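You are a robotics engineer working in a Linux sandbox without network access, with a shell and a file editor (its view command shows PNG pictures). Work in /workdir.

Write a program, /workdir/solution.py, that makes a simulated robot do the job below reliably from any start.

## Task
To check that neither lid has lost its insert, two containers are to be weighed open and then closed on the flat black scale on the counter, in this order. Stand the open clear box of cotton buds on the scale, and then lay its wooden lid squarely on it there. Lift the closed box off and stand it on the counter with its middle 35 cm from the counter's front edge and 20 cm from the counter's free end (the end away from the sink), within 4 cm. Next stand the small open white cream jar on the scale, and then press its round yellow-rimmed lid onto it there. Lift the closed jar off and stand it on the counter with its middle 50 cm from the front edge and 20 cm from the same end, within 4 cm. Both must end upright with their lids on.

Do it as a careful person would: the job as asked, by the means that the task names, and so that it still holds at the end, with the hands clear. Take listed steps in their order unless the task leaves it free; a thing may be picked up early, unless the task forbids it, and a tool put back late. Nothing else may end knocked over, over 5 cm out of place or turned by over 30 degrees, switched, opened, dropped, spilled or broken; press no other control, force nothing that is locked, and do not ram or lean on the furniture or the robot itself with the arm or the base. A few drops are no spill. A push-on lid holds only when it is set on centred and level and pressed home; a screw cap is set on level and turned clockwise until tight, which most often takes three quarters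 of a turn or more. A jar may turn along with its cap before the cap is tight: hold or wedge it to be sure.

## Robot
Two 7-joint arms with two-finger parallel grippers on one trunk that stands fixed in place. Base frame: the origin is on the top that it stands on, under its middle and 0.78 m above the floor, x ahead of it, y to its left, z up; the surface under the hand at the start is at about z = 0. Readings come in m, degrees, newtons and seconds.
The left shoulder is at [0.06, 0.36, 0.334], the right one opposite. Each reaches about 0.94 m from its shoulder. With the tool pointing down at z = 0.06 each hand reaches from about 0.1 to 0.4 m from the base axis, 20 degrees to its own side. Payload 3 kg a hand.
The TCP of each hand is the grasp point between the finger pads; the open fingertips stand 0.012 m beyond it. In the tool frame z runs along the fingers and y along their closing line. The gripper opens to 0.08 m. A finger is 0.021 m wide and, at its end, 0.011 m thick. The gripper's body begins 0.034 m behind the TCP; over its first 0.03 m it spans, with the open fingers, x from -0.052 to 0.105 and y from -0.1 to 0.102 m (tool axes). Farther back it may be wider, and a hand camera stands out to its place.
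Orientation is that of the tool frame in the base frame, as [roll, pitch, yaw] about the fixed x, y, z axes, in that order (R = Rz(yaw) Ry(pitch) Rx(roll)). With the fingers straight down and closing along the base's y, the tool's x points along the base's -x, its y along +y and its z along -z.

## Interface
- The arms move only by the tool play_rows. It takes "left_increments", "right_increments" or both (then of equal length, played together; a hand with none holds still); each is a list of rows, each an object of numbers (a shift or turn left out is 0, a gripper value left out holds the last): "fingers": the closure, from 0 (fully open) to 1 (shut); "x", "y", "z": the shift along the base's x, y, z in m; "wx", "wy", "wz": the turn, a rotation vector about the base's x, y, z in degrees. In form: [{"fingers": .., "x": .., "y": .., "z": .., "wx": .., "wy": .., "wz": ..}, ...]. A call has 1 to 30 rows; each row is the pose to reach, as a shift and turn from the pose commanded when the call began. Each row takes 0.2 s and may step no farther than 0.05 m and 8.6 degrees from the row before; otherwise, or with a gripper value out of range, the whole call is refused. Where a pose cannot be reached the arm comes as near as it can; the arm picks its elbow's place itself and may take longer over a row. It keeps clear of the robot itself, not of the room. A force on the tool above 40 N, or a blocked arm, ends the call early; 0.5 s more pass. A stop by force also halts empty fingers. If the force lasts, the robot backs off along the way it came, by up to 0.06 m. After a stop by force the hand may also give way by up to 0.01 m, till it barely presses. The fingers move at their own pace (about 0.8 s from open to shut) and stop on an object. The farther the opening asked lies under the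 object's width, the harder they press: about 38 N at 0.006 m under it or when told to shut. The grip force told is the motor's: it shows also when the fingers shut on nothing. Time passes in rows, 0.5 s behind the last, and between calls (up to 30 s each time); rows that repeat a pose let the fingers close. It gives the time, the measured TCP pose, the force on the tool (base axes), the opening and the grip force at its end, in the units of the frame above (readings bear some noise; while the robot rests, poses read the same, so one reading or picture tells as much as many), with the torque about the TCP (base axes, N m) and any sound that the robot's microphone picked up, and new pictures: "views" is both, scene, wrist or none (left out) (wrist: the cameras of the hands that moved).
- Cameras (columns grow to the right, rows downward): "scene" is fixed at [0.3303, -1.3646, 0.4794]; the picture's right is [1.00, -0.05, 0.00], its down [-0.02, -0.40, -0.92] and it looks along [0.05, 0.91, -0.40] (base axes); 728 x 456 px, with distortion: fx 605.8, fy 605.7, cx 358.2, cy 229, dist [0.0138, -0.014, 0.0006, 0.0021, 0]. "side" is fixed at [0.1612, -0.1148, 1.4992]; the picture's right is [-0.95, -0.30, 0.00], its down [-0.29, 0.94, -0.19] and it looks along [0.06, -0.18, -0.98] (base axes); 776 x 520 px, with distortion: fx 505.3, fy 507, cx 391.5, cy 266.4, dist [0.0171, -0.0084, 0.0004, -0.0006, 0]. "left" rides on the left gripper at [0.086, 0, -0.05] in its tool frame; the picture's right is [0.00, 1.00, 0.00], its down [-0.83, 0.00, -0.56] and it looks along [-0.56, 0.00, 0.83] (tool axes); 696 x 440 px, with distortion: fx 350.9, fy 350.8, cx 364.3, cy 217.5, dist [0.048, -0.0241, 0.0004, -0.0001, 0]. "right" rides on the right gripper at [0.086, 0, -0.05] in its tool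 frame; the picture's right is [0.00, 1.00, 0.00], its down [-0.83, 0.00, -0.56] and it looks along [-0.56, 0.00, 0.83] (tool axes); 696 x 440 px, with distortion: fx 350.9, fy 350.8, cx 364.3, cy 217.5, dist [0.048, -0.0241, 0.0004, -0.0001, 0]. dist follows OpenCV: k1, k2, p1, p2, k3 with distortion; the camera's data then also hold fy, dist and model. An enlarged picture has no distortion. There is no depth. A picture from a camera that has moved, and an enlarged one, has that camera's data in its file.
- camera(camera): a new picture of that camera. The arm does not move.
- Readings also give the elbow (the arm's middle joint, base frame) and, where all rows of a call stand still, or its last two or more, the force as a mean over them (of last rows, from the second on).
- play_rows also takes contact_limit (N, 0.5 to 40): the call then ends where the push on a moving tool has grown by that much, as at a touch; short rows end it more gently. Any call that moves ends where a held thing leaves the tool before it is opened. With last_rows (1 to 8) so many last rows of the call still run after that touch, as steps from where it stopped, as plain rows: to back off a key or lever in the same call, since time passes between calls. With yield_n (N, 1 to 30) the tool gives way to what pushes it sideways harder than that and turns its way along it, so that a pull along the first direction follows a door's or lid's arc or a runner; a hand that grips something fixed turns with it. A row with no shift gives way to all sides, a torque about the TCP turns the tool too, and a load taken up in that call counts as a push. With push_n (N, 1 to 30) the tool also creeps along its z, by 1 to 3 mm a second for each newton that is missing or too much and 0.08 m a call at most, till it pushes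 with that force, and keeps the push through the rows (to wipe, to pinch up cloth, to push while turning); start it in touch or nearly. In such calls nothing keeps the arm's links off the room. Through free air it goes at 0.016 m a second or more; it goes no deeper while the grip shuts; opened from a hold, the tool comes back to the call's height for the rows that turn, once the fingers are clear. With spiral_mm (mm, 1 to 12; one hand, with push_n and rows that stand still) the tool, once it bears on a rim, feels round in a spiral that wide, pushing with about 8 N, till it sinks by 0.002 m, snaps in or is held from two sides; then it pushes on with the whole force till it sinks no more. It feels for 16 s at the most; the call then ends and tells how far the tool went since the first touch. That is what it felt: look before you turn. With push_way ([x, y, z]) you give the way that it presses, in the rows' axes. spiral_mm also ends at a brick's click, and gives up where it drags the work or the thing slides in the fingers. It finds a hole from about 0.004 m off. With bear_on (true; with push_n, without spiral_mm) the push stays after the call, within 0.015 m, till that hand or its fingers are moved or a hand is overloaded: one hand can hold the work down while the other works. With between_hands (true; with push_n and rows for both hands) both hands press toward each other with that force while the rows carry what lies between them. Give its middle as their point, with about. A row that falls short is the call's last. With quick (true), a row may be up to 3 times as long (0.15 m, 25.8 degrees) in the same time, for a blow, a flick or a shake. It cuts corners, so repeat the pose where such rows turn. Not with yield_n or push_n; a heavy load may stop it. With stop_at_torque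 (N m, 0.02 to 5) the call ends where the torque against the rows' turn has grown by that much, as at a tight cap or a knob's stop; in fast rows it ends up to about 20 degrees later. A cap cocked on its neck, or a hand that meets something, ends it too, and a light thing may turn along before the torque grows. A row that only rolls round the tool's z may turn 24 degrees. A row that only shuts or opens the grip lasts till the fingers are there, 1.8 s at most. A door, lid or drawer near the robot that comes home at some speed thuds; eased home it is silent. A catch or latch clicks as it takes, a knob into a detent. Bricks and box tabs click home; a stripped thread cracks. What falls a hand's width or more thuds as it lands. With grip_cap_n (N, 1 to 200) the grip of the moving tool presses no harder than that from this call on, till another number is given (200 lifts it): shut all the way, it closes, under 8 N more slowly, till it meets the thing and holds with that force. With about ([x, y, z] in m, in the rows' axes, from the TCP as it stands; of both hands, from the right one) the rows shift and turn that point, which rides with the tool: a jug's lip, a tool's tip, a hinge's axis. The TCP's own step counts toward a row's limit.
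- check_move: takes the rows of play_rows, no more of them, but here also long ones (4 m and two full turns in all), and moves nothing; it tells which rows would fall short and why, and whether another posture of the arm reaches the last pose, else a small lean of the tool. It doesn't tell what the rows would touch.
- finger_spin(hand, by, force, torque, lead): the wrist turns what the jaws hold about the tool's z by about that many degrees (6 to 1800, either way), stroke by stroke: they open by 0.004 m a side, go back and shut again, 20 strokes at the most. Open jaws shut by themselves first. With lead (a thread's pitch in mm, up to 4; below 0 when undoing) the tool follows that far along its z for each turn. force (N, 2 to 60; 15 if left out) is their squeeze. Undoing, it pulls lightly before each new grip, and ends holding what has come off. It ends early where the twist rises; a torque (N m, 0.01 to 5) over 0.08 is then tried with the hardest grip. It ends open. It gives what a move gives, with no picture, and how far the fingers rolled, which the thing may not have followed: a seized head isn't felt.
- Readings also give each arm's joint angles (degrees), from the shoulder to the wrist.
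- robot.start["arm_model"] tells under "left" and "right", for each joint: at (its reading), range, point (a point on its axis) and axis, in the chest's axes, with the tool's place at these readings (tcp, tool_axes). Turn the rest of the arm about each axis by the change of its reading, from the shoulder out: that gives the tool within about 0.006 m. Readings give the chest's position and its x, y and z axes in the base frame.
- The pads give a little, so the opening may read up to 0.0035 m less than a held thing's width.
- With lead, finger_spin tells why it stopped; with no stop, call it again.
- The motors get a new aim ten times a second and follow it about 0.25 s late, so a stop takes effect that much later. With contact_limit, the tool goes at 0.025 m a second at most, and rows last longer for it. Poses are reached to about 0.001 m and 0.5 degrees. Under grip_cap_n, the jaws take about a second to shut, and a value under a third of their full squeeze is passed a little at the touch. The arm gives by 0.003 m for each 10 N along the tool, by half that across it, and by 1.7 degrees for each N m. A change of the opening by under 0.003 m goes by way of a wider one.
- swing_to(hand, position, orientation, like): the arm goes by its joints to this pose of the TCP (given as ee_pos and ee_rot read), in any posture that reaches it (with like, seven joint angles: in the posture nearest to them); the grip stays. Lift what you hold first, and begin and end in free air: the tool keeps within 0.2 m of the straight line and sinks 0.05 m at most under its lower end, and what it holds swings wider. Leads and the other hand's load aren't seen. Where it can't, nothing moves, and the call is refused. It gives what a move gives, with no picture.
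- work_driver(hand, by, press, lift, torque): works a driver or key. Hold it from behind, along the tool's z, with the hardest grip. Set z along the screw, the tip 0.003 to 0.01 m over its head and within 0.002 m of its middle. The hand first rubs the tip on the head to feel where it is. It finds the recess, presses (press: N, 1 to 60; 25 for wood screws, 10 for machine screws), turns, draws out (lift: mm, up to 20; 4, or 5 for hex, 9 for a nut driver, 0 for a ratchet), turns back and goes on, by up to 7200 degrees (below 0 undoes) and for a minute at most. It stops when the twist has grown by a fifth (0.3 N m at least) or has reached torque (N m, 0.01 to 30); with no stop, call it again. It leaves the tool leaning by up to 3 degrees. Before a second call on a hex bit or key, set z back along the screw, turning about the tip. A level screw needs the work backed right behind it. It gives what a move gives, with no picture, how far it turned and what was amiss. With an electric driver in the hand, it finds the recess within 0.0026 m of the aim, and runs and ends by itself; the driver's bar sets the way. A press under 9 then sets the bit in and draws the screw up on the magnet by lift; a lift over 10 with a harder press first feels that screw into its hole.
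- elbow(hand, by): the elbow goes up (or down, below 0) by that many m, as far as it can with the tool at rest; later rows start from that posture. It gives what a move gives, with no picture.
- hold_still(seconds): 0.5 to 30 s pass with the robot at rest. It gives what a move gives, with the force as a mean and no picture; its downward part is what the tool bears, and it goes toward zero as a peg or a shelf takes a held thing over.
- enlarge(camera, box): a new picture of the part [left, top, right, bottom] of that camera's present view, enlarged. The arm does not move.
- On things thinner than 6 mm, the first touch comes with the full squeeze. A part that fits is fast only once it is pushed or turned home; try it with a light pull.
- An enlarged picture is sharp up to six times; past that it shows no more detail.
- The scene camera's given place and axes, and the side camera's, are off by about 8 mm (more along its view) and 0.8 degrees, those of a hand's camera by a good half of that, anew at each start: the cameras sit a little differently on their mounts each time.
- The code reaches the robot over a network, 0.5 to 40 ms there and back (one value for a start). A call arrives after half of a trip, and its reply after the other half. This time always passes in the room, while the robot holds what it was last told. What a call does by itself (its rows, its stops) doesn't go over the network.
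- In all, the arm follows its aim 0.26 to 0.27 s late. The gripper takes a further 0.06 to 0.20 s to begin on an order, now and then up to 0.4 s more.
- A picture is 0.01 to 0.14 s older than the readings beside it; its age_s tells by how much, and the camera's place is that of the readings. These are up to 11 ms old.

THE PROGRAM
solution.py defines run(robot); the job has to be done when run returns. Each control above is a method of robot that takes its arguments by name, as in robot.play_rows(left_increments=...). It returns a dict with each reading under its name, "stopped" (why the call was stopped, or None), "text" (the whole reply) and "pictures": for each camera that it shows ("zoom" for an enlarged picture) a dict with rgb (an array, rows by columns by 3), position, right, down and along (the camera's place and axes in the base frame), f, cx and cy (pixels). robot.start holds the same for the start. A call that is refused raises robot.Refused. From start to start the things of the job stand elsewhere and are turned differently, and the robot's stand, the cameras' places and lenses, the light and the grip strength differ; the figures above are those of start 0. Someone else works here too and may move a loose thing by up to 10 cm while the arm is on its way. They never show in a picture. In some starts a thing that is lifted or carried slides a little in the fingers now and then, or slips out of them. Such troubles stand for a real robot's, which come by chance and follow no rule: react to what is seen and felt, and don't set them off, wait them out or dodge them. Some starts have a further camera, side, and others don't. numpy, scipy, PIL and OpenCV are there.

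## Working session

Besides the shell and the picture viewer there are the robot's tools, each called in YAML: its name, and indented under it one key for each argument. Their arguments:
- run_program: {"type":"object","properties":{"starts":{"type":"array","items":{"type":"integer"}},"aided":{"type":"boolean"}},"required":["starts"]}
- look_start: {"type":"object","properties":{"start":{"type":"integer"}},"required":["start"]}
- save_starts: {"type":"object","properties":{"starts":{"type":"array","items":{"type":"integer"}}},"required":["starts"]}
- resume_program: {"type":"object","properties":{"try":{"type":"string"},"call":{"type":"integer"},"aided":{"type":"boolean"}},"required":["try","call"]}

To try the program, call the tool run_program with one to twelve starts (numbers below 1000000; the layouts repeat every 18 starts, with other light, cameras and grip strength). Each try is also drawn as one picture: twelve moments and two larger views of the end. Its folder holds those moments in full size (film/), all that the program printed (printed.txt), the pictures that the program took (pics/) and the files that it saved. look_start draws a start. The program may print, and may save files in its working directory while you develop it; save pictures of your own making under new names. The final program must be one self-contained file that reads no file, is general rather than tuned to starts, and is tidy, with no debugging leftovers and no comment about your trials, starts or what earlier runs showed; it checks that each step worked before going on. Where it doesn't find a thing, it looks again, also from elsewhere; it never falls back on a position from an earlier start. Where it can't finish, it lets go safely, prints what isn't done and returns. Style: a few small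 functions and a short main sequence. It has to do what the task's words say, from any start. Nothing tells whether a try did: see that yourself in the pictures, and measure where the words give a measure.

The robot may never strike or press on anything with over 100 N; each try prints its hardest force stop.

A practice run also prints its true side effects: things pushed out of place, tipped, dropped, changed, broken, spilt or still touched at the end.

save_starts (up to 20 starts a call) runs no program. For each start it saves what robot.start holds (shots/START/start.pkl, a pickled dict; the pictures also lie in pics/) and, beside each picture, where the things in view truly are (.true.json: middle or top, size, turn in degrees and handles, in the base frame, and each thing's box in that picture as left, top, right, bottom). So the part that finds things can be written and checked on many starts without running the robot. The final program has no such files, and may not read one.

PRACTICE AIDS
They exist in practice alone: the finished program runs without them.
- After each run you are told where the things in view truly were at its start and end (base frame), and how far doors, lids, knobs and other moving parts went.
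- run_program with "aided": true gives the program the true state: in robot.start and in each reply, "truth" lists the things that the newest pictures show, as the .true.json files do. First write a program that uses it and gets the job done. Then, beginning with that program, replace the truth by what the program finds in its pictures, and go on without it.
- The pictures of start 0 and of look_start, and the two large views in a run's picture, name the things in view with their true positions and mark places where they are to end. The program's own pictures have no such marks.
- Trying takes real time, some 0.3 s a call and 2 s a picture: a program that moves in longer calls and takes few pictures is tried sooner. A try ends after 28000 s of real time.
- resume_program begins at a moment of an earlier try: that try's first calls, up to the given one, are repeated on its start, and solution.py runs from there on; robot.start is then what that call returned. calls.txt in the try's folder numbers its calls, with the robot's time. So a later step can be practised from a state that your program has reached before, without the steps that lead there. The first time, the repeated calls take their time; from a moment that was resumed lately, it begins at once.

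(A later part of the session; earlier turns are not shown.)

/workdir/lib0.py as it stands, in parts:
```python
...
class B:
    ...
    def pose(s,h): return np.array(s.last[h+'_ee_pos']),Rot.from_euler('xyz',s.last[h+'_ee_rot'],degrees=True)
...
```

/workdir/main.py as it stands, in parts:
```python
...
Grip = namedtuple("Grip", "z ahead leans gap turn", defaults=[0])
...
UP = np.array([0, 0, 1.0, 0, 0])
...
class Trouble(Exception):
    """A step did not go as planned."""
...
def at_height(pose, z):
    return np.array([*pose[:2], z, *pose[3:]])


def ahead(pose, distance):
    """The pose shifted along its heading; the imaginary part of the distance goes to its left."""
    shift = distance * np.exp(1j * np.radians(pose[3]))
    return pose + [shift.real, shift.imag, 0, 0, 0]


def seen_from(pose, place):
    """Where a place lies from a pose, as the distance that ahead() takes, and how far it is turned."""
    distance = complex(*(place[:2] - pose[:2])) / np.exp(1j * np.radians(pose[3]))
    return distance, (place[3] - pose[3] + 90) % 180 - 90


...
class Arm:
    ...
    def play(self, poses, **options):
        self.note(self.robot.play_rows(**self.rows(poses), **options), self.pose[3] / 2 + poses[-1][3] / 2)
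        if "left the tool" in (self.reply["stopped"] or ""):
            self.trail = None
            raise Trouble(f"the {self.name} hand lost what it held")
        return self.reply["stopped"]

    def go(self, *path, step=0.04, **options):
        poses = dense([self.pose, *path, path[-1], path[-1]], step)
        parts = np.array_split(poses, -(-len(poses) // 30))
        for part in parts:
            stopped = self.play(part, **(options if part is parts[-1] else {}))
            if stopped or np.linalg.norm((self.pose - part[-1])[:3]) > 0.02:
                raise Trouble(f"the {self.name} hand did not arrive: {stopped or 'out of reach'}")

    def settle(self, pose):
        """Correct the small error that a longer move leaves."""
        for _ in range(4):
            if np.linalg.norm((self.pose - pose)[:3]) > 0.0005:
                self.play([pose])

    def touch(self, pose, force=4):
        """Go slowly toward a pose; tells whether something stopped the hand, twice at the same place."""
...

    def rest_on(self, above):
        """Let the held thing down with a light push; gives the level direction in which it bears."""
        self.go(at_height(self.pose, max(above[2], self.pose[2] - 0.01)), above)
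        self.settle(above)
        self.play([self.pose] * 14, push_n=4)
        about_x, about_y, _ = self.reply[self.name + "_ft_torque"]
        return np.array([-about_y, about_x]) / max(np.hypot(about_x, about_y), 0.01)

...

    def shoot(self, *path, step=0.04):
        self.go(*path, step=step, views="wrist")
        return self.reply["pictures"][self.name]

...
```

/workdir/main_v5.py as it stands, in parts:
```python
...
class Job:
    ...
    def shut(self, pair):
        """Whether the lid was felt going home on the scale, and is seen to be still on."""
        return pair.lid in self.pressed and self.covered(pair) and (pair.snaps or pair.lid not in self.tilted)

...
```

```bash
cd /workdir && sed -n 480,960p main.py
```

```text
        axes = rotation(poses).as_matrix()
        along = axes[:, :, 2]
        flange = poses[:, :3] - 0.207 * along
        out = np.cross(along, np.cross(flange - self.shoulder, along))
        wrist = flange - 0.088 * out / np.linalg.norm(out, axis=1, keepdims=True)
        span = np.linalg.norm(wrist - self.shoulder, axis=1)
        twist = abs(self.side * (poses[:, 3] - self.azimuth(flange)) + 45).max()
        if span.min() < 0.215 or span.max() > 0.695 or twist > 150:
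            return np.inf
        body = HAND if load is None else np.concatenate([HAND, load])
        clear = min(room(poses[:, None, :3] + body @ axes.transpose(0, 2, 1)).min(),
                    room(wrist - [0, 0, 0.04]).min() - 0.05)
        if clear < 0.009:
            return np.inf
        return 0.03 / min(clear, 0.05) + (abs(span - 0.45).max() / 0.25) ** 4 + (twist / 150) ** 4


def cheapest(options, cost, count=None):
    """The options of finite cost, the cheapest first."""
    rated = sorted(((cost(option), option) for option in options), key=lambda item: item[0])
    return [option for price, option in rated if price < np.inf][:count]


def grasps(body, grip, place):
    """All poses of a hand that hold a thing at this place; one of free yaw (NaN) may lie any way."""
    free = body.b is None or np.isnan(place[3])
    headings = np.arange(-270, 270, 15) if free else (place[3] + grip.turn) % 180 + np.arange(-360, 360, 180)
    return [ahead(np.array([*place[:2], place[2] + grip.z, heading, lean]), grip.ahead)
            for heading in headings for lean in grip.leans]


def load_points(body, grip, lean):
    """The held thing's corners in the tool's axes, with some room under it."""
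    points = outline_points([body._replace(z=-0.008), body])[::1 if body.b else 4]
    pose = ahead(np.array([0, 0, grip.z, grip.turn, lean]), grip.ahead)
    return rotation(pose).inv().apply(points - pose[:3])


def vias(pose):
    """The pose itself, and poses that lead out sideways from a tight spot beside the trunk."""
    return [pose + [dx, dy, 0, 0, 0] for dx, dy in ((0, 0), (0.1, 0), (0.2, 0), (0.15, 0.06), (0.15, -0.06))]


def approaches(arm, room, pose):
    """Paths from the hand's home to a pose, the easiest first."""
    paths = [[arm.home, *arm.arc(arm.home, at_height(via, CRUISE)), via, pose] for via in vias(pose)]
    return cheapest(paths, lambda path: arm.strain(room, path) + 2 * np.linalg.norm(path[-1] - path[-2]), 3)


def carries(arm, room, grasp, ends, load, lifts):
    """Paths that lift a thing and bring it over one of the end poses, as low and as direct as can be."""
    def path(end, via, lift, bend):
        top = at_height(grasp, grasp[2] + lift)
        via, high = at_height(via, top[2]), at_height(end, max(top[2], end[2] + 0.015))
        middle = bend * np.array(arm.arc(via, high)) + (1 - bend) * np.linspace(via, high, 5)[1:]
        middle[:, 2] = top[2], high[2], high[2], high[2]
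        return [top, via, *middle, end]

    paths = [path(*choice) for choice in product(ends, vias(grasp), lifts, (0, 1))]
    return cheapest(paths, lambda p: arm.strain(room, p[:-1], load) + 20 * (p[0][2] - grasp[2])
                    + 3 * np.linalg.norm(p[1] - p[0]) + abs(p[-1][3] - grasp[3]) / 180, 4)


# ---------------------------------------------------------------- the job

class Job:
    def __init__(self, robot):
        self.robot = robot
        self.arms = [Arm(robot, "left"), Arm(robot, "right")]
        self.places, self.let_go = {}, {}
        self.pressed, self.tilted, self.tried = set(), set(), []
        self.corner = self.cells = self.heights = None

    def seeing(self):
        """The arms whose cameras have been measured in."""
        return [arm for arm in self.arms if arm.shift is not None]

    def support(self, place):
        return SCALE_TOP * (abs(place - self.places["scale"])[:2].max() < KINDS["scale"].body.a)

    def on_pan(self, place):
        return abs(place - self.places["scale"])[:2].max() < 0.06

    def pan(self, yaw=np.nan):
        return np.array([*self.places["scale"][:2], SCALE_TOP, yaw])

    def goal(self, pair):
        front, end = self.corner
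        inward = np.sign(self.places["scale"][1] - end)
        return np.array([front + pair.goal[0], end + pair.goal[1] * inward, 0, np.nan])

    def spare_place(self):
        room = self.room()
        return max((self.goal(pair) + [x, 0, 0, 0] for pair in PAIRS for x in (0, 0.12)),
                   key=lambda place: room(place[:3]))

    def covered(self, pair):
        """Whether the lid lies on top of its container, well or badly."""
        lid, container = self.places.get(pair.lid), self.places.get(pair.container)
        if lid is None or container is None:
            return lid is not None and lid[2] > self.support(lid) + pair.seat / 2
        return depth_in(KINDS[pair.container].body, *(lid - container)[:2], container[3]) > -0.01

    def shut(self, pair):
        """Whether the lid was felt going home on the scale, and is seen to be still on."""
        return pair.lid in self.pressed and self.covered(pair) and (pair.snap > 0 or pair.lid not in self.tilted)

    def done(self, pair):
        return self.shut(pair) and np.linalg.norm((self.places[pair.lid] - self.goal(pair))[:2]) < 0.02

    # Looking over the counter.

    def find_scale(self):
        pictures = []
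        for inward in (0, 0.24):
            for arm in self.arms:
                shot = arm.shoot(arm.home - [0, inward * arm.side, 0, 0, 0])
                pictures.append(Picture(shot, counter_colour([shot]), np.zeros(3)))
                arm.go(arm.home)
            place = detect("scale", pictures, (-0.1, 0.8, -1.1, 1.1), [0])
            if place is not None:
                return place
        raise Trouble("the scale is not found")

    def sweep(self, arm, middle):
        """Two strips of pictures over the arm's share of the counter around this y."""
        stops = [y for y in middle + np.arange(-0.36, 0.49, 0.12) if -0.1 < y * arm.side < 0.86]
        if len(stops) < 3:
            return []
        strips = [[arm.shoot(np.array([x, y, 0.46, 0, lean])) for y in order]
                  for x, lean, order in ((0.36, -45, stops), (0.46, -10, stops[::-1]))]
        arm.go(arm.home)
        if arm.shift is None:
            arm.white, arm.shift = counter_colour(sum(strips, [])), mount_shift(sum(strips, []))
        return [[Picture(shot, arm.white, arm.shift) for shot in strip] for strip in strips]

    def survey(self, offset):
        """Find the scale, the counter's edges, what stands in the way and the things of the job."""
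        scale = self.places["scale"] if self.places else self.find_scale()
        self.read_survey([strip for arm in self.arms for strip in self.sweep(arm, scale[1] + offset)], scale)

    def read_survey(self, strips, scale):
        pictures = sum(strips, [])
        self.corner = counter_corner(pictures, scale)
        self.cells = grid(-0.2, 0.85, scale[1] - 0.7, scale[1] + 0.9, CELL, 0)
        self.heights = height_map(strips, self.cells)
        wall = self.cells[(self.heights == 1).all(1).argmax(), 0, 0]
        area = (self.corner[0], wall, scale[1] - 0.5, scale[1] + 0.7)
        self.places = {"scale": match("scale", pictures, area, 0)[1]}
        for pair in PAIRS:
            self.locate(pair.lid, pictures, area, [0, pair.seat])
            if not self.shut(pair):
                self.locate(pair.container, pictures, area, [0])
        for name, place in self.places.items():
            body = KINDS[name].body
            self.heights[self.covers(body, place, 0.02) & (self.heights < place[2] + body.z + 0.04)] = 0
            self.heights[self.covers(body, place, 0.008) & (self.heights < 1)] = 0
        self.heights *= without_specks(self.heights > 0, 8)

    def locate(self, name, pictures, area, seats):
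        """Note the place of a thing that lies at one of these heights above the counter or the scale."""
        place = detect(name, pictures, area, [seat + SCALE_TOP / 2 for seat in seats])
        if place is not None:
            self.places[name] = max((match(name, pictures, around(place, 0.09), seat + self.support(place))
                                     for seat in seats), key=lambda item: item[0])[1]

    def spot(self, picture, name, guess):
        """Find a thing close up, near where it is expected, and note its place and whether it is tilted."""
        place = detect(name, [picture], around(guess, 0.15), [guess[2]], 0.6)
        if place is None:
            raise Trouble(f"the {name} is not where it was expected")
        floor = self.support(place)
        outline = "cream" if name == "jar" and not floor else name
        # The jar's pale colour tells its place only to a centimetre.
        starts = [place] + [place + 0.01 * way for way in COMPASS[::4] if name == "jar"]
        place, share = lock_on(picture, outline, starts, free_z=name in SEATS)
        level = min(floor, floor + SEATS.get(name, 0), key=lambda z: abs(z - place[2]))
        # A loose lid that is caught on the rim stands hardly higher, but its outline fits less well.
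        if abs(place[2] - level) < 0.005 and share > (0.85 if name == "wooden lid" and level > floor else 0.4):
            self.tilted.discard(name)
            place = fit(picture, outline, at_height(place, level))[0]
        elif np.linalg.norm((place - guess)[:2]) > 0.035:
            raise Trouble(f"the {name} is not seen clearly")
        elif name in SEATS:
            self.tilted.add(name)
        self.places[name] = place
        return place

    # Finding a free way.

    def covers(self, body, place, margin=0):
        return depth_in(body, self.cells[..., 0] - place[0], self.cells[..., 1] - place[1], place[3]) > -margin

    def room(self, *skip):
        """A function that gives the level distance from points to whatever stands higher than they."""
        heights = self.heights.copy()
        standing = [(KINDS[name].body, place) for name, place in self.places.items() if name not in skip]
        standing += [(Ring(0.065, None, 0.4), np.append(arm.shoulder[:2], [0, 0])) for arm in self.arms]
        for body, place in standing:
            heights = np.maximum(heights, self.covers(body, place) * (place[2] + body.z))
        layers = np.array([cv2.distanceTransform(np.uint8(heights <= z + 0.001), cv2.DIST_L2, 5)
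                           for z in np.arange(0, 0.42, CELL)]).transpose(1, 2, 0) * CELL

        def distance(points):
            index = ((points - self.cells[0, 0]) / CELL + [0.5, 0.5, 0.2]).astype(int)
            return layers[tuple(np.moveaxis(index.clip(0, np.subtract(layers.shape, 1)), -1, 0))]
        return distance

    def options(self, room, body, grip, source, target):
        """Cost, arm, grasp and end poses of the ways to move a thing, the most promising first."""
        found = []
        for arm in self.seeing():
            ends = [(arm.strain(room, [hover(end), end]), end) for end in grasps(body, grip, target)]
            for grasp in grasps(body, grip, source):
                price = arm.strain(room, [hover(grasp), grasp]) + abs(grasp[4]) / 30
                price += sum(np.allclose(grasp, other, 0, [0.02, 0.02, 0.01, 7, 1]) for other in self.tried)
                fitting = sorted(((cost + abs(end[3] - grasp[3]) / 180, end) for cost, end in ends
                                  if end[4] == grasp[4] and cost + price < np.inf), key=lambda item: item[0])
                if fitting:
                    found.append((price + fitting[0][0], arm, grasp, [end for _, end in fitting[:5:2]]))
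        return sorted(found, key=lambda item: item[0])

    def plan(self, room, body, grips, source, target):
        """An arm, its way to the grasp and its way on with the thing, all within its reach; or None."""
        for grip, heights in product(grips, ((0.042, 0.06), (0.075, 0.1, 0.13))):
            lifts = {max(height - source[2], 0.02) for height in heights}
            for _, arm, grasp, ends in self.options(room, body, grip, source, target)[:60]:
                paths = carries(arm, room, grasp, ends, load_points(body, grip, grasp[4]), lifts)
                ways = approaches(arm, room, hover(grasp)) if paths else []
                way = next((way for way in ways if arm.reaches([*way[1:], grasp])), None)
                for carry in paths if way else []:
                    if arm.reaches([*way[1:], grasp, *carry]):
                        return Plan(arm, grip, way[1:], grasp, carry)
        return None

    # Handling.

    def pick(self, plan, name, body, below=0):
        """Look at a thing from close by and take it; False if it lies otherwise than was planned for."""
        arm, grip, way, grasp, carry = plan
        was_tilted = name in self.tilted
        place = self.spot(arm.picture(*way), name, self.places[name])
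        fresh = min(grasps(body, grip._replace(leans=[grasp[4]]), place - [0, 0, below, 0]),
                    key=lambda pose: abs(pose[3] - grasp[3]))
        if np.any(abs(fresh - grasp)[:4] > [0.015, 0.015, 0.008, 12]) or was_tilted != (name in self.tilted):
            return False
        self.tried.append(fresh)
        arm.go(hover(fresh), (hover(fresh) + fresh) / 2 + 0.01 * UP)
        arm.settle((hover(fresh) + fresh) / 2 + 0.01 * UP)
        if arm.touch(fresh):
            raise Trouble(f"a finger met something beside the {name}")
        arm.settle(fresh)
        arm.grip(1)
        if abs(arm.gap - grip.gap) > 0.004:
            arm.grip(0)
            raise Trouble(f"the {name} is not in the fingers")
        arm.trail = [arm.pose, *carry[:-1]]
        return True

    def move(self, name, body, grips, target, below=0):
        """Carry a thing to a place; a closed container goes by its lid's name and reaches so far below it."""
        plan = self.plan(self.room(name), body, grips, self.places[name] - [0, 0, below, 0], target)
        if plan is None:
            raise Trouble(f"no hand has a free way to move the {name}")
        if self.pick(plan, name, body, below):
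            arm = plan.arm
            arm.go(*plan.carry[:-1], step=0.03)
            if not arm.touch(plan.carry[-1] - 0.008 * UP):
                self.pressed.discard(name)
                raise Trouble(f"the {name} did not meet its stand")
            arm.grip(0)
            self.let_go[name] = arm.pose
            self.spot(arm.picture(hover(arm.pose)), name, target + [0, 0, below, 0])

    def stroke(self, room, grip, place, slide):
        """An arm, its way and a pose at a place, from which the fingertips can slide on so far; or None."""
        poses = product(self.seeing(), grasps(Ring(0, None, 0), grip, place))
        for arm, pose in cheapest(poses, lambda c: c[0].strain(room, [hover(c[1]), c[1], c[1] + slide]), 10):
            for way in approaches(arm, room, hover(pose)):
                if arm.reaches([*way[1:], pose, pose + slide]):
                    return arm, way[1:], pose
        return None

    def slides(self, name, room):
        """Shifts that would take a flat thing to where a hand has room to grip it, the easiest first."""
        place, body = self.places[name], KINDS[name].body

        def cost(shift):
            foot = [body._replace(z=0.003)]
            clear = min(room(outline_points(foot, place + shift * part)).min() for part in (0.4, 0.7, 1))
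            if clear < 0.006 or self.support(place + 1.3 * shift) < self.support(place):
                return np.inf
            return 10 * np.linalg.norm(shift) + min(
                arm.strain(room, [hover(grasp), grasp])
                for arm in self.seeing() for grasp in grasps(body, GRIPS[name][0], place + shift))

        return cheapest([length * way for length in np.arange(0.04, 0.15, 0.02) for way in COMPASS], cost, 6)

    def drag(self, name):
        """Slide a lid out of a tight spot, under the shut fingertips."""
        room, before = self.room(name), self.places[name]
        before[2] = self.support(before)
        for shift, grip in product(self.slides(name, room), PRESSES):
            slide = np.append(shift, 0)
            if found := self.stroke(room, grip, before + 0.006 * shift / np.linalg.norm(shift), slide):
                break
        else:
            raise Trouble(f"no hand can take the {name}")
        arm, way, press = found
        moved = (self.spot(arm.picture(*way), name, before) - before)[:2]
        if np.linalg.norm(moved) > 0.02:
            return
        press[:2] += moved
        arm.grip(1)
        arm.go(press + 0.03 * UP)
        if not arm.touch(press - 0.006 * UP):
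            raise Trouble(f"the {name} was not under the fingers")
        arm.play(dense([arm.pose, arm.pose + slide], 0.006), push_n=4, push_way=[0, 0, -1])
        arm.go(hover(press + slide))
        arm.grip(0)
        self.spot(arm.picture(arm.pose), name, before + shift)

    def nudge_off(self, name, prop):
        """Push a fallen thing off the prop's edge with the shut fingertips; False if it doesn't lean there."""
        place, body, edge = self.places[name], KINDS[name].body, KINDS[prop].body

        def depth(points):
            return depth_in(edge, *(points[..., :2] - self.places[prop][:2]).T, self.places[prop][3]).max()

        # The lid of a leaning, closed container stands farther out than the container's foot.
        gap = 0.03 if place[2] > SCALE_TOP else 0.004
        if depth(place) > (0 if prop == "scale" else -0.01) or depth(outline_points([body], place)) < -gap:
            return False
        away = min(COMPASS, key=lambda way: depth(place + 0.05 * way))
        slide = np.append(away, 0) * (0.1 + depth(place))
        behind = at_height(place - 0.075 * away, self.places[prop][2] + edge.z)
        found = self.stroke(self.room(name), NUDGE, behind, slide)
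        if found:
            arm, way, pose = found
            arm.go(*way)
            arm.grip(1)
            arm.touch(pose)
            arm.touch(arm.pose + slide, 8)
            self.clear_hands()
        return bool(found)

    # The steps.

    def stand_on_scale(self, pair):
        name, body, room = pair.container, KINDS[pair.container].body, self.room(pair.container)

        def later(yaw):
            """How hard it will be to take the closed container off again."""
            ways = self.options(room, body, pair.grip, self.pan(yaw), self.goal(pair))
            return ways[0][0] if ways else np.inf

        self.move(name, body, GRIPS[name], self.pan(min(range(-90, 90, 15), key=later) if body.b else 0))

    def put_lid_on(self, pair):
        body, lid, before = KINDS[pair.lid].body, self.places[pair.lid], self.places[pair.container]
        self.pressed.discard(pair.lid)
        grips = [] if pair.lid in self.tilted else GRIPS[pair.lid]
        plan = self.plan(self.room(pair.lid), body, grips, lid, before + [0, 0, pair.seat + 0.01, 0])
        if plan is None:
            return self.drag(pair.lid)
        arm, way, carry = plan.arm, plan.way, plan.carry
        # The container is measured with the camera and heading that will bring the lid, so that errors cancel.
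        look = at_height(carry[-1], before[2] + 0.1)
        container = self.spot(arm.picture(*arm.over(look), look), pair.container, before)
        if np.linalg.norm((container - before)[:2]) > 0.02:
            return
        if not self.pick(plan._replace(way=[*arm.over(way[-2]), *way[-2:]]), pair.lid, body):
            return
        hang = arm.pose[2] - self.places[pair.lid][2]
        held = held_place(arm.picture(*carry[:-1], step=0.03), pair.lid, arm.pose[:4] - [0, 0, hang, 0])
        heading = arm.pose[3]
        if body.b:
            held = squared(held, arm.pose)
            if pair.container in self.let_go:
                container = squared(container, self.let_go[pair.container])
            heading += seen_from(arm.pose, container)[1] - seen_from(arm.pose, held)[1]
        seated = np.array([*container[:2], container[2] + pair.seat + arm.pose[2] - held[2], heading, 0])
        arm.seat(pair, ahead(seated, -seen_from(arm.pose, held)[0]))
        arm.grip(0)
        self.pressed.add(pair.lid)
        del self.places[pair.container]
        self.spot(arm.picture(hover(arm.pose)), pair.lid, container + [0, 0, pair.seat, 0])

    def next_step(self, pair):
        lid = KINDS[pair.lid].body
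        if self.shut(pair):
            self.move(pair.lid, lid._replace(z=pair.seat + lid.z), [pair.grip], self.goal(pair), pair.seat)
        elif self.covered(pair):
            self.move(pair.lid, lid, GRIPS[pair.lid], self.spare_place())
        elif pair.lid not in self.places or pair.container not in self.places:
            raise Trouble(f"the {pair.container} or its lid is not found")
        elif self.on_pan(self.places[pair.container]):
            self.put_lid_on(pair)
        else:
            self.stand_on_scale(pair)

    def park(self, arm):
        """Take an empty hand home by a free way, and give its arm the posture that it began with."""
        ways = [way[-2::-1] for way in approaches(arm, self.room(*KINDS), arm.pose)]
        arm.go(*next((way for way in ways if arm.reaches(way)), arm.over(arm.home)))
        turn = rotation(arm.home).as_euler("xyz", True)
        arm.note(self.robot.swing_to(hand=arm.name, position=arm.home[:3].tolist(), orientation=turn.tolist(),
                                     like=arm.posture), 0)

    def clear_hands(self):
        """Put back whatever is still held, and take the hands home."""
        for arm in self.arms:
            if arm.posture is None and arm.pose[2] < 0.4:
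                arm.go(arm.pose + [-0.04, 0, 0.42 - arm.pose[2], 0, 0])
        for arm in sorted(self.arms, key=lambda arm: -arm.side * arm.pose[1]):
            if arm.trail:
                arm.put_back()
            if arm.pose[2] < 0.07 or arm.gap < 0.078:
                arm.go(hover(arm.pose))
            if arm.gap < 0.078:
                arm.grip(0)
            if arm.posture is None or self.heights is None:
                arm.go(arm.home)
                arm.posture = list(arm.reply[arm.name + "_joint angles"])
            elif np.linalg.norm((arm.pose - arm.home)[:3]) > 0.02:
                self.park(arm)

    def work(self, offset):
        """Look over the counter and do what is left to do; True if nothing was."""
        self.clear_hands()
        self.survey(offset)
        if any(self.nudge_off(name, prop) for name, prop in PROPS if {name, prop} <= set(self.places)):
            self.survey(offset)
        todo = [pair for pair in PAIRS if not self.done(pair)]
        for pair in todo:
            for _ in range(10):
                if not self.done(pair):
                    self.next_step(pair)
                    self.clear_hands()
            if not self.done(pair):
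                raise Trouble(f"the {pair.container} does not stay as it is put")
        return not todo


def run(robot):
    warnings.simplefilter("ignore")
    job = Job(robot)
    for offset in (0, 0.06, -0.04) * 3:
        try:
            if job.work(offset):
                print("Both containers were weighed open and closed, and stand shut at their places.")
                return
        except (Trouble, robot.Refused) as trouble:
            print(f"Looking again: {trouble}.")
    with suppress(Trouble, robot.Refused):
        job.clear_hands()
    print("Not done:", ", ".join(pair.container for pair in PAIRS if not job.done(pair)) or "the last check")
```

```bash
cd /workdir && cp main_v5.py solution.py && grep -n "def seat" -A32 main_v5.py && grep -n "^Pair" -B3 -A8 main_v5.py && cat shim.py && cat st.py && cat sl.sh
```

```text
801:    def seat(self, arm, pair, seated):
802-        """Press the held lid on, shifting it a little until it snaps, or sinks from the rim to its seat."""
803-        arm.snapped, rim = False, 0
804-        for shift, twist in ((0, 0), (0.002, 0), (-0.002, 0), (0.0015j, 0), (-0.0015j, 0),
805-                             (0, 1.5), (0, -1.5), (0.004, 0), (-0.004, 0), (0, 0)):
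806-            above = ahead(seated, shift) + [0, 0, 0.011, twist, 0]
807-            arm.go(at_height(arm.pose, max(above[2], arm.pose[2] - 0.01)), above)
808-            arm.settle(above)
809-            met = arm.touch(above - 0.018 * UP, pair.press)
810-            rim = max(rim, arm.pose[2])
811-            if arm.snapped or (met and seated[2] - 0.003 < arm.pose[2] < max(seated[2] + 0.002, rim - 0.0035)):
812-                return
813-        raise Trouble(f"the {pair.lid} does not go on")
814-
815-    # The steps.
816-
817-    def stand_on_scale(self, pair):
818-        name, body, room = pair.container, KINDS[pair.container].body, self.room(pair.container)
819-
820-        def later(yaw):
821-            """How hard it will be to take the closed container off again."""
822-            ways = self.options(room, body, pair.grip, self.pan(yaw), self.goal(pair))
823-            return ways[0][0] if ways else np.inf
824-
825-        self.move(name, body, GRIPS[name], self.pan(min(range(-90, 90, 15), key=later) if body.b else 0))
826-
827-    def put_lid_on(self, pair):
828-        body, lid, before = KINDS[pair.lid].body, self.places[pair.lid], self.places[pair.container]
829-        self.pressed.discard(pair.lid)
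830-        grips = [] if pair.lid in self.tilted else GRIPS[pair.lid]
831-        plan = self.plan(self.room(pair.lid), body, grips, lid, before + [0, 0, pair.seat + 0.01, 0])
832-        if plan is None:
833-            return self.drag(pair.lid)
47-PRESSES = [Grip(0.024, 0, (0, 15), 0), Grip(0.024, -0.022, (15, 30, 45), 0)]
48-# seat: the shut lid's underside above the container's; press: the force that sets it home;
49-# snaps: the lid then holds; grip: on the closed container; goal: from the front edge and the free end.
50:Pair = namedtuple("Pair", "container lid seat press snaps grip goal")
51-PAIRS = (
52-    # The loose wooden lid overhangs, so the closed box is taken by its end, from under the lid.
53-    Pair("box", "wooden lid", 0.0357, 4, False, Grip(0.0185, 0.0405, (-50,), 0.0695), (0.35, 0.20)),
54-    Pair("jar", "yellow lid", 0.043, 12, True, Grip(0.046, 0, (0, 15, -15), 0.071), (0.50, 0.20)),
55-)
56-SEATS = {pair.lid: pair.seat for pair in PAIRS}
57-# What a thing may come to lean on when it slips from the fingers.
58-PROPS = [(name, "scale") for name in GRIPS] + [(pair.lid, pair.container) for pair in PAIRS]


# ================= development shim
import pickle as _pk, time as _time, traceback as _tb
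np.set_printoptions(precision=4, suppress=True, linewidth=200)
_N = {'cotton bud box': 'box', 'cotton bud box lid': 'wooden lid', 'body butter jar': 'jar', 'bathroom scale': 'scale'}
_S = dict(truth={}, n=0, calls=0, checks=0, t=0, log=None, k=0)
def _log(*a):
    print(f"[{_S['calls']}|{_S['t']:.0f}s]", *a, file=_S['log'], flush=True)
class _Robot:
    def __init__(s, r): s._r = r; s.start = r.start; s.Refused = r.Refused
    def __getattr__(s, n):
        f = getattr(s._r, n)
        def call(**k):
            r = f(**k); _S['calls'] += 1; _S['t'] = r.get('t', _S['t'])
            if n == 'check_move':
                _S['checks'] += 1
                if 'short' in r['text']: print('      check:', r['text'][:230].replace('\n', ' '), file=_S['log'])
            else:
                extra = [l for l in r['text'].split('\n') if l and not l.startswith(('left_', 'right_', 't:', 'chest', 'left joints', 'right joints', 'stops so far')) and 'png' not in l]
                if r.get('stopped') or extra or 'contact_limit' in k or 'push_n' in k:
                    h = 'left' if 'left_increments' in k or k.get('hand') == 'left' else 'right'
                    _log('  ', n, h, r[h + '_ee_pos'], 'F', r[h + '_contact_force'], 'gap', r[h + '_finger_gap'], (r.get('stopped') or '')[:70], [e[:120] for e in extra if not (r.get('stopped') and r['stopped'][:20] in e)])
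            if r.get('truth') is not None and r.get('pictures'):
                _S['fresh'] = set()
                for t in r['truth']:
                    m = 'yellow lid' if t['name'] == 'lid' and t['size'][0] > 0.05 else _N.get(t['name'])
                    if m: _S['truth'][m] = t; _S['fresh'].add(m)
            return r
        return call
_fit = fit
def fit(picture, outline, place, free_z=False):
    out = _fit(picture, outline, place, free_z)
    name = {'buds': 'box', 'cream': 'jar'}.get(outline, outline); t = _S['truth'].get(name) if name in _S.get('fresh', ()) else None
    e = ''
    if t:
        true = np.array([*t['centre'][:2], t['foot_top_z'][0], t['yaw']]); d = out[0] - true
        e = f"err {(d[:3]*1e3).round(1)} yaw {(d[3]+90)%180-90:.1f} tilt {t['tilt']}"
    _S['n'] += 1
    p = Picture.__new__(Picture); p.__dict__.update(picture.__dict__); p.rgb = p.rgb.astype(np.float16)
    _pk.dump(dict(pic=p.__dict__, outline=outline, guess=place, out=out, truth=t, free=free_z), open(f"fit{_S['n']:02d}.pkl", 'wb'))
    _log('  fit', _S['n'], outline, out[0], f'share {out[1]:.2f}', e)
    return out
_detect = detect
def detect(name, pictures, area, heights, demand=1.0):
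    score, place = max((match(name, pictures, area, z) for z in heights), key=lambda item: item[0])
    if len(pictures) == 1 or score < KINDS[name].least + 0.15: _log('  detect', name, len(pictures), f'{score:.2f}', place)
    return place if score > demand * KINDS[name].least else None
def _wrap(cls, name, after=None):
    f = getattr(cls, name)
    def g(self, *a, **k):
        if after is None: _log(name, getattr(a[0], 'container', a[0]) if a else '')
        r = f(self, *a, **k)
        if after: after(self, a, r)
        return r
    setattr(cls, name, g)
for _n in ('stand_on_scale', 'put_lid_on', 'move', 'drag'): _wrap(Job, _n)
_wrap(Job, 'plan', lambda s, a, p: _log('  plan', _S['checks'], p and f'{p.arm.name} {p.grip.ahead} {p.grasp} via {(p.way[-2] - p.way[-1])[:2]} lift {p.carry[0][2] - p.grasp[2]:.3f} {(p.carry[1] - p.carry[0])[:2]} end {p.carry[-1]}'))
def _sv(s, a, r):
    _log('survey', np.round(s.corner, 3), 'wall', round(s.cells[(s.heights == 1).all(1).argmax(), 0, 0], 3), {k[:3]: v if v is None else v.round(3).tolist() for k, v in s.places.items()}, [None if x.shift is None else (x.shift * 1e3).round(1).tolist() for x in s.arms])
    _S['k'] += 1; np.save(f"heights{_S['k']}.npy", s.heights.astype(np.float16)); _pk.dump(dict(places=s.places, corner=s.corner, y0=s.cells[0, 0, 1]), open(f"survey{_S['k']}.pkl", 'wb'))
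_wrap(Job, 'survey', _sv)
_wrap(Job, 'spot', lambda s, a, r: a[1] in s.tilted and _log('  TILTED', a[1]))
_wrap(Job, 'nudge_off', lambda s, a, r: r and _log('nudged', a))
_wrap(Arm, 'settle', lambda s, a, r: _log('  settle', ((s.pose - a[0])[:3] * 1e3).round(1), s.pose))
_wrap(Arm, 'grip', lambda s, a, r: _log('  grip', s.name, a[0], s.gap, s.reply[s.name + '_finger_force'], s.pose))
_init = Trouble.__init__
def _tr(s, m):
    _log('TROUBLE', m); _init(s, m); _S['tr'] = _S.get('tr', 0) + 1
    if _S['tr'] > _MAXT: raise RuntimeError('too many troubles')
_MAXT = 5
Trouble.__init__ = _tr
_run = run
def run(robot):
    _S['log'] = open('log.txt', 'w')
    try: _run(_Robot(robot))
    except Exception: _log('CRASH', _tb.format_exc()); print('CRASH', _tb.format_exc()[-100:])
    _log('end')
import sys,re,glob
import numpy as np
# seat attempts, plans and fit errors
E={}
for f in sorted(glob.glob(f'runs/{sys.argv[1]}_start*/log.txt')):
    L=open(f).read().split('\n'); out=[]; cur=None
    for l in L:
        m=re.match(r'\[\d+\|\d+s\] (put_lid_on|move|drag) (.*)',l)
        if m: cur=[m[1][0].upper()+m[2][0],0]; out.append(cur)
        elif 'TROUBLE' in l: out.append(['!',0])
        elif ' settle ' in l and cur: cur[1]+=1
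        m=re.search(r'fit \d+ ([a-z ]+) \[.*share (\S+) err \[(.*?)\] yaw (\S+) tilt (\d+)',l)
        if m: E.setdefault(m[1],[]).append([*map(float,m[3].split()),float(m[4]),float(m[2]),float(m[5])])
    print(f.split('/')[1],' '.join(a+(str(n-2) if a[0]=='P' and n>2 else '' if n or a[0] in 'D!' else '-') for a,n in out), 'snaps',sum('snap' in l for l in L),'checks',sum('check:' in l for l in L))
for k,v in E.items():
    v=np.array(v); d=np.hypot(v[:,0],v[:,1]); print(k,len(v),'xy med/max',np.median(d).round(1),d.max().round(1),'z',v[:,2].min(),v[:,2].max(),'yaw',abs(v[:,3]).max() if k in('box','wooden lid') else '','share min',v[:,4].min(),'tilt',v[:,5].max())
#!/bin/bash
# sl.sh run start [from-line]
grep -v 'check:' runs/$1_start$2/log.txt | grep -v '^ \|^Runtime\|^$' | sed -e "s/'stops so far[^']*'//; s/stopped in row \([0-9]*\) ([a-z]* hand): the force on the tool changed.*\[/T\1 [/; s/array(//g; s/  */ /g; s/play_rows/pr/; s/\[\]//" | grep -v 'grip [a-z]* 0 ' | cut -c1-${W:-200}
```

```bash
cd /workdir && (cat main.py; echo "K=0; SEATED=[0.279,-0.093,0.0747,0,0]; OFFS=[0,2,-2,1.5j,-1.5j,2+1.5j,-2-1.5j,2-1.5j,-2+1.5j,2.5j,-2.5j,0]"; cat exp.py) > solution.py; W=170 ./sl.sh 018 122 | sed -n 18,50p; sed -n 68,76p runs/018_start122/calls.txt | cut -c1-200
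```

```text
[48|113s] fit 5 box [ 0.2779 -0.0925 0.024 0.2 ] share 0.76 
[48|113s] fit 6 box [ 0.278 -0.0924 0.024 0.4 ] share 0.75 
[51|121s] put_lid_on box
[53|121s] plan 5 right 0 [ 0.611 -0.04 0.016 30. 0. ] via [0. 0.] lift 0.042 [0. 0.] end [ 0.278 -0.0924 0.0857 0.4 0. ]
[54|126s] detect box 1 1.32 [ 0.278 -0.0924 0.024 0. ]
[54|126s] fit 7 box [ 0.2774 -0.0927 0.024 -0.3 ] share 0.59 
[54|126s] fit 8 box [ 0.2775 -0.0927 0.024 -0.3 ] share 0.57 
[54|126s] fit 9 box [ 0.2774 -0.0927 0.024 -0.3 ] share 0.59 
[55|132s] detect wooden lid 1 0.95 [ 0.605 -0.044 0. 30. ]
[55|132s] fit 10 wooden lid [ 0.6054 -0.0435 0.0001 27.6 ] share 1.00 
[55|132s] fit 11 wooden lid [ 0.6056 -0.0435 -0.0002 27.4 ] share 1.00 
[55|132s] fit 12 wooden lid [ 0.6055 -0.0436 0. 27.4 ] share 1.00 
[60|138s] settle [ 0.1 0.7 -0.1] [ 0.6056 -0.0429 0.0634 27.7 0.1 ]
[61|143s] pr right [0.6051, -0.044, 0.0167] F [0.4, 0.5, 0.3] gap 0.0798 
[65|146s] settle [ 0.8 -0.4 -1.2] [ 0.6063 -0.044 0.0148 27.7 0.1 ]
[66|148s] grip right 1 0.0708 35.3 [ 0.6063 -0.044 0.0148 27.7 0.1 ]
[67|152s] fit 13 wooden lid [ 0.2801 -0.0934 0.0858 0.2 ] share 0.69 
[67|152s] fit 14 wooden lid [ 0.2803 -0.0933 0.0855 0.3 ] share 0.64 
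[72|157s] settle [-0.5 0.1 0.3] [ 0.276 -0.0927 0.0858 -0.2 -0. ]
[73|159s] pr right [0.2754, -0.0933, 0.0782] F [0.3, -0.2, -0.7] gap 0.0708 T6 
[74|160s] pr right [0.2767, -0.0932, 0.0776] F [0.5, -0.8, 0.2] gap 0.0708 T3 
[75|161s] pr right [0.2768, -0.0921, 0.0773] F [0.8, 0.0, -0.8] gap 0.0708 T2 
[76|162s] pr right [0.277, -0.0919, 0.0768] F [0.8, 0.4, 1.3] gap 0.0708 T3 
[81|166s] settle [-0.2 -0.6 0.2] [ 0.2783 -0.0934 0.0857 0.1007 0.4 ]
[82|168s] pr right [0.2791, -0.0934, 0.0801] F [0.3, -0.3, 0.6] gap 0.0708 T5 
[83|169s] pr right [0.279, -0.0935, 0.0798] F [-0.1, -0.7, 1.3] gap 0.0708 T3 
[87|172s] settle [ 0.1 -0.3 -0.3] [ 0.2746 -0.0931 0.0852 0.2 -0. ]
[88|174s] pr right [0.2746, -0.093, 0.0767] F [0.3, -0.3, 3.1] gap 0.0708 T6 
[89|175s] pr right [0.2747, -0.0927, 0.0765] F [-1.5, 0.2, 4.1] gap 0.0708 T2 
[91|178s] detect wooden lid 1 0.88 [ 0.2734 -0.0928 0.0597 0. ]
[91|178s] fit 15 wooden lid [ 0.2748 -0.0931 0.0616 0. ] share 0.64 
[91|178s] fit 16 wooden lid [ 0.2748 -0.0931 0.0617 0. ] share 0.64 
[91|178s] TILTED wooden lid
68 153.9 s play_rows
69 154.8 s play_rows
70 155.5 s play_rows
71 156.3 s play_rows
72 157.1 s play_rows
73 158.8 s play_rows
74 159.8 s play_rows
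75 160.8 s play_rows
76 161.8 s play_rows
```

resume_program:
  try: "018_start122"
  call: 72
  aided: true

```text
start 122: the program ran to its end; ended at 276 s after 85 calls; force stops 0; side effects: none; picture: runs/026_start122/film.png
truly, at the start (base frame, m): cotton bud box middle [0.483, 0.092, 0.02], turned -11.0 degrees; bathroom scale pan top [0.27, -0.072, 0.024], turned 0.0 degrees; cotton bud box lid middle [0.605, -0.043, 0.006], turned 28.0 degrees; bathroom counter top [0.32, 0.285, 0.0], turned 0.0 degrees; body butter jar middle [0.0, 0.219, 0.025], turned -26.0 degrees; conditioner bottle flip lid middle [0.61, -0.26, 0.2], turned to -0.0 degrees (shut 0.0, open 150.0); lid middle [0.61, 0.21, 0.202], turned -90.0 degrees; conditioner bottle middle [0.61, -0.26, 0.097], turned -90.0 degrees; mouthwash bottle middle [0.61, 0.21, 0.107], turned -90.0 degrees; succulent middle [0.635, -0.46, 0.053], turned -90.0 degrees; cotton bud middle [0.488, 0.118, 0.006], turned -11.0 degrees; cotton bud middle [0.487, 0.106, 0.006], turned -11.0 degrees; cotton bud middle [0.485, 0.112, 0.006], turned -11.0 degrees; cotton bud middle [0.485, 0.101, 0.006], turned -10.0 degrees; cotton bud middle [0.482, 0.095, 0.006], turned -11.0 degrees; cotton bud middle [0.484, 0.089, 0.006], turned -11.0 degrees
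truly, at the end (base frame, m): cotton bud box middle [0.298, -0.085, 0.044], turned 0.0 degrees; bathroom scale pan top [0.27, -0.072, 0.024], turned 0.0 degrees; cotton bud box lid middle [0.3, -0.087, 0.066], turned 0.0 degrees; bathroom counter top [0.32, 0.285, 0.0], turned 0.0 degrees; body butter jar middle [0.0, 0.219, 0.025], turned -26.0 degrees; cotton bud middle [0.299, -0.088, 0.03], turned 0.0 degrees; cotton bud middle [0.297, -0.094, 0.03], turned 0.0 degrees; cotton bud middle [0.296, -0.082, 0.03], turned 0.0 degrees; cotton bud middle [0.296, -0.1, 0.03], turned 0.0 degrees; cotton bud middle [0.297, -0.076, 0.03], turned 1.0 degrees; cotton bud middle [0.299, -0.106, 0.03], turned 0.0 degrees; cotton bud middle [0.299, -0.07, 0.03], turned 0.0 degrees; cotton bud middle [0.297, -0.112, 0.03], turned 0.0 degrees; cotton bud middle [0.295, -0.064, 0.03], turned 0.0 degrees; cotton bud middle [0.297, -0.058, 0.03], turned 0.0 degrees; bathroom scale middle [0.27, -0.09, 0.012], turned 0.0 degrees
truly, parts that move: conditioner bottle flip lid turns from 0 (shut) to 150 (open) degrees: -0 at the start, -0 to -0 on the way, -0 at the end
0 in False [-1.4  0.6  4.2] [-0.3, -0.5, -0.3] [('box', [-1.0, 0.0], 0), ('lid', [-3.0, 1.0], 4)]
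     push [2.4 0.3 1.1] [-1.6, -0.6, 4.4] [('box', [0.0, 1.0], 0), ('lid', [1.0, 0.0], 1)]
2 in False [ 3.5 -0.7  4.1] [-0.9, -0.5, 0.1] [('box', [0.0, 1.0], 0), ('lid', [2.0, -1.0], 4)]
     push [5.4 1.6 0.9] [-0.5, -1.4, 0.7] [('box', [5.0, 2.0], 0), ('lid', [5.0, 2.0], 1)]
-2 in False [1.5 1.4 3.7] [0.0, -0.4, -1.0] [('box', [4.0, 2.0], 0), ('lid', [0.0, 2.0], 4)]
     push [5.6 0.6 1.5] [0.7, 0.0, 1.4] [('box', [4.0, 2.0], 0), ('lid', [4.0, 1.0], 1)]
1.5j in False [4.  1.5 4.2] [-0.6, 0.2, -1.2] [('box', [4.0, 2.0], 0), ('lid', [3.0, 2.0], 4)]
     push [8.5 2.9 1.1] [0.7, 0.6, 3.9] [('box', [6.0, 2.0], 0), ('lid', [7.0, 3.0], 0)]
(-0-1.5j) in False [7.3 1.9 5.1] [-0.4, -0.2, 0.2] [('box', [6.0, 2.0], 0), ('lid', [6.0, 2.0], 4)]
     push [10.2  1.6  0.9] [0.1, 0.3, 4.4] [('box', [8.0, 3.0], 0), ('lid', [9.0, 2.0], 1)]
(2+1.5j) in False [9.6 2.7 4.5] [-0.6, 0.0, -0.6] [('box', [8.0, 2.0], 0), ('lid', [8.0, 3.0], 4)]
     push [14.5  3.5  1. ] [0.6, 1.2, 3.2] [('box', [12.0, 2.0], 0), ('lid', [13.0, 4.0], 1)]
(-2-1.5j) in False [9.9 2.9 4. ] [0.4, 0.3, 0.6] [('box', [11.0, 2.0], 0), ('lid', [8.0, 3.0], 4)]
     push [16.2  1.8  1.1] [-0.1, -0.7, 3.9] [('box', [14.0, 3.0], 1), ('lid', [15.0, 2.0], 1)]
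(2-1.5j) in True [16.7  0.   6.5] [-0.2, 0.0, 2.0] [('box', [14.0, 3.0], 0), ('lid', [15.0, 0.0], 4)]
     push [20.2  1.7  3.7] [0.3, 0.2, 4.7] [('box', [15.0, 4.0], 0), ('lid', [19.0, 2.0], 0)]
FAILED
(-2+1.5j) in False [11.8  4.4  5. ] [0.4, -0.8, -0.8] [('box', [15.0, 4.0], 0), ('lid', [10.0, 5.0], 4)]
     push [15.8  6.6  0.9] [-0.7, -0.6, 4.6] [('box', [15.0, 5.0], 0), ('lid', [15.0, 7.0], 0)]
2.5j in False [13.6  9.6  6.1] [0.6, 0.2, 3.5] [('box', [15.0, 5.0], 0), ('lid', [12.0, 10.0], 4)]
     push [20.1  9.4  3.3] [0.4, 0.3, 4.5] [('box', [18.0, 5.0], 0), ('lid', [19.0, 9.0], 0)]
FAILED
(-0-2.5j) in False [16.3  2.7  4.2] [-0.2, -0.2, -0.1] [('box', [18.0, 5.0], 0), ('lid', [15.0, 3.0], 4)]
     push [19.7  3.2  1.1] [-0.8, -1.6, 3.8] [('box', [18.0, 5.0], 0), ('lid', [19.0, 3.0], 1)]
0 in False [17.8  3.6  4.8] [0.0, 0.9, -0.2] [('box', [18.0, 4.0], 0), ('lid', [16.0, 4.0], 4)]
     push [22.4  3.2  1.1] [0.0, 1.0, 4.1] [('box', [20.0, 4.0], 0), ('lid', [22.0, 3.0], 1)]
False
end [21.3  2.4 76.9] [0.1, 0.0, -0.3] [('box', [19.0, 8.0], 0), ('lid', [21.0, 6.0], 0)]
```

```bash
cd /workdir && python - <<'EOF'
s=open('main.py').read()
a=s.index("# seat: the shut lid's underside above"); b=s.index("SEATS = {pair.lid")
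s=s[:a]+'''# A lid goes on front edge first, tipped by lean and so far above its seat, and slides that edge against
# the rim: a lid that plugs in slides forward, one that reaches round the rim slides back.
Hook = namedtuple("Hook", "edge lean above slide")
# seat: the shut lid's underside above the container's; snaps: the lid is pressed home and then holds;
# grip: on the closed container; goal: from the front edge and the free end.
Pair = namedtuple("Pair", "container lid seat hook snaps grip goal")
PAIRS = (
    # The loose wooden lid overhangs, so the closed box is taken by its end, from under the lid.
    Pair("box", "wooden lid", 0.0357, Hook(0.041, 4, 0.0013, 0.003), False,
         Grip(0.0185, 0.0405, (-50,), 0.0695), (0.35, 0.20)),
    Pair("jar", "yellow lid", 0.043, Hook(0.033, 7, 0.003, -0.003), True,
         Grip(0.046, 0, (0, 15, -15), 0.071), (0.50, 0.20)),
)
'''+s[b:]
a=s.index("    def rest_on(self"); b=s.index("    def shoot(self")
s=s[:a]+'''    def hook_on(self, hook, seated):
        """Bring the held lid's front edge against the rim, level the lid and let it sink under a light push."""
        low = seated + hook.above * UP
        start, end = (tipped(ahead(low, way * hook.slide), hook) for way in (-1, 1))
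        above = start + 0.008 * UP
        self.go(at_height(self.pose, max(above[2], self.pose[2] - 0.01)), above)
        self.settle(above)
        self.touch(start)
        self.play([*np.linspace(self.pose, end, 5)[1:], *np.linspace(end, ahead(low, 0.75 * hook.slide), 6)])
        self.play([self.pose] * 8, push_n=4)

    def seat(self, pair, seated):
        """Put the held lid on and press it home; where it stays up on the rim, try a little to the side."""
        self.snapped, limit = False, seated[2] + 0.002
        for shift in (0, 0.002j, -0.002j, -pair.hook.slide, pair.hook.slide, 0):
            self.hook_on(pair.hook, ahead(seated, shift))
            # The lid may have slid in the fingers, so it also counts as sunk well under where it met the rim.
            limit = max(limit, self.pose[2] - 0.003)
            if self.pose[2] < limit + 0.001 * pair.snaps:
                met = self.touch(at_height(self.pose, seated[2] - 0.007), 12 if pair.snaps else 3)
                if self.snapped or (met and seated[2] - 0.003 < self.pose[2] < limit):
                    return
        raise Trouble(f"the {pair.lid} does not go on")

'''+s[b:]
s=s.replace('''def seen_from(pose, place):''','''def tipped(pose, hook):
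    """The pose leaned back about the front edge of the lid that hangs under it."""
    moved = complex(hook.edge, -0.015) * (1 - np.exp(-1j * np.radians(hook.lean)))
    return ahead(pose, moved.real) + [0, 0, moved.imag, 0, -hook.lean]


def seen_from(pose, place):''')
s=s.replace("(pair.snap > 0 or","(pair.snaps or")
open('main.py','w').write(s)
EOF
grep -n "pair.snap\b\|steer" main.py; awk 'length>115' main.py; python -c "import main"; cat main.py shim.py | sed 's/^_MAXT = 5/_MAXT = 8/' > solution.py
```

```text
(no output)
```

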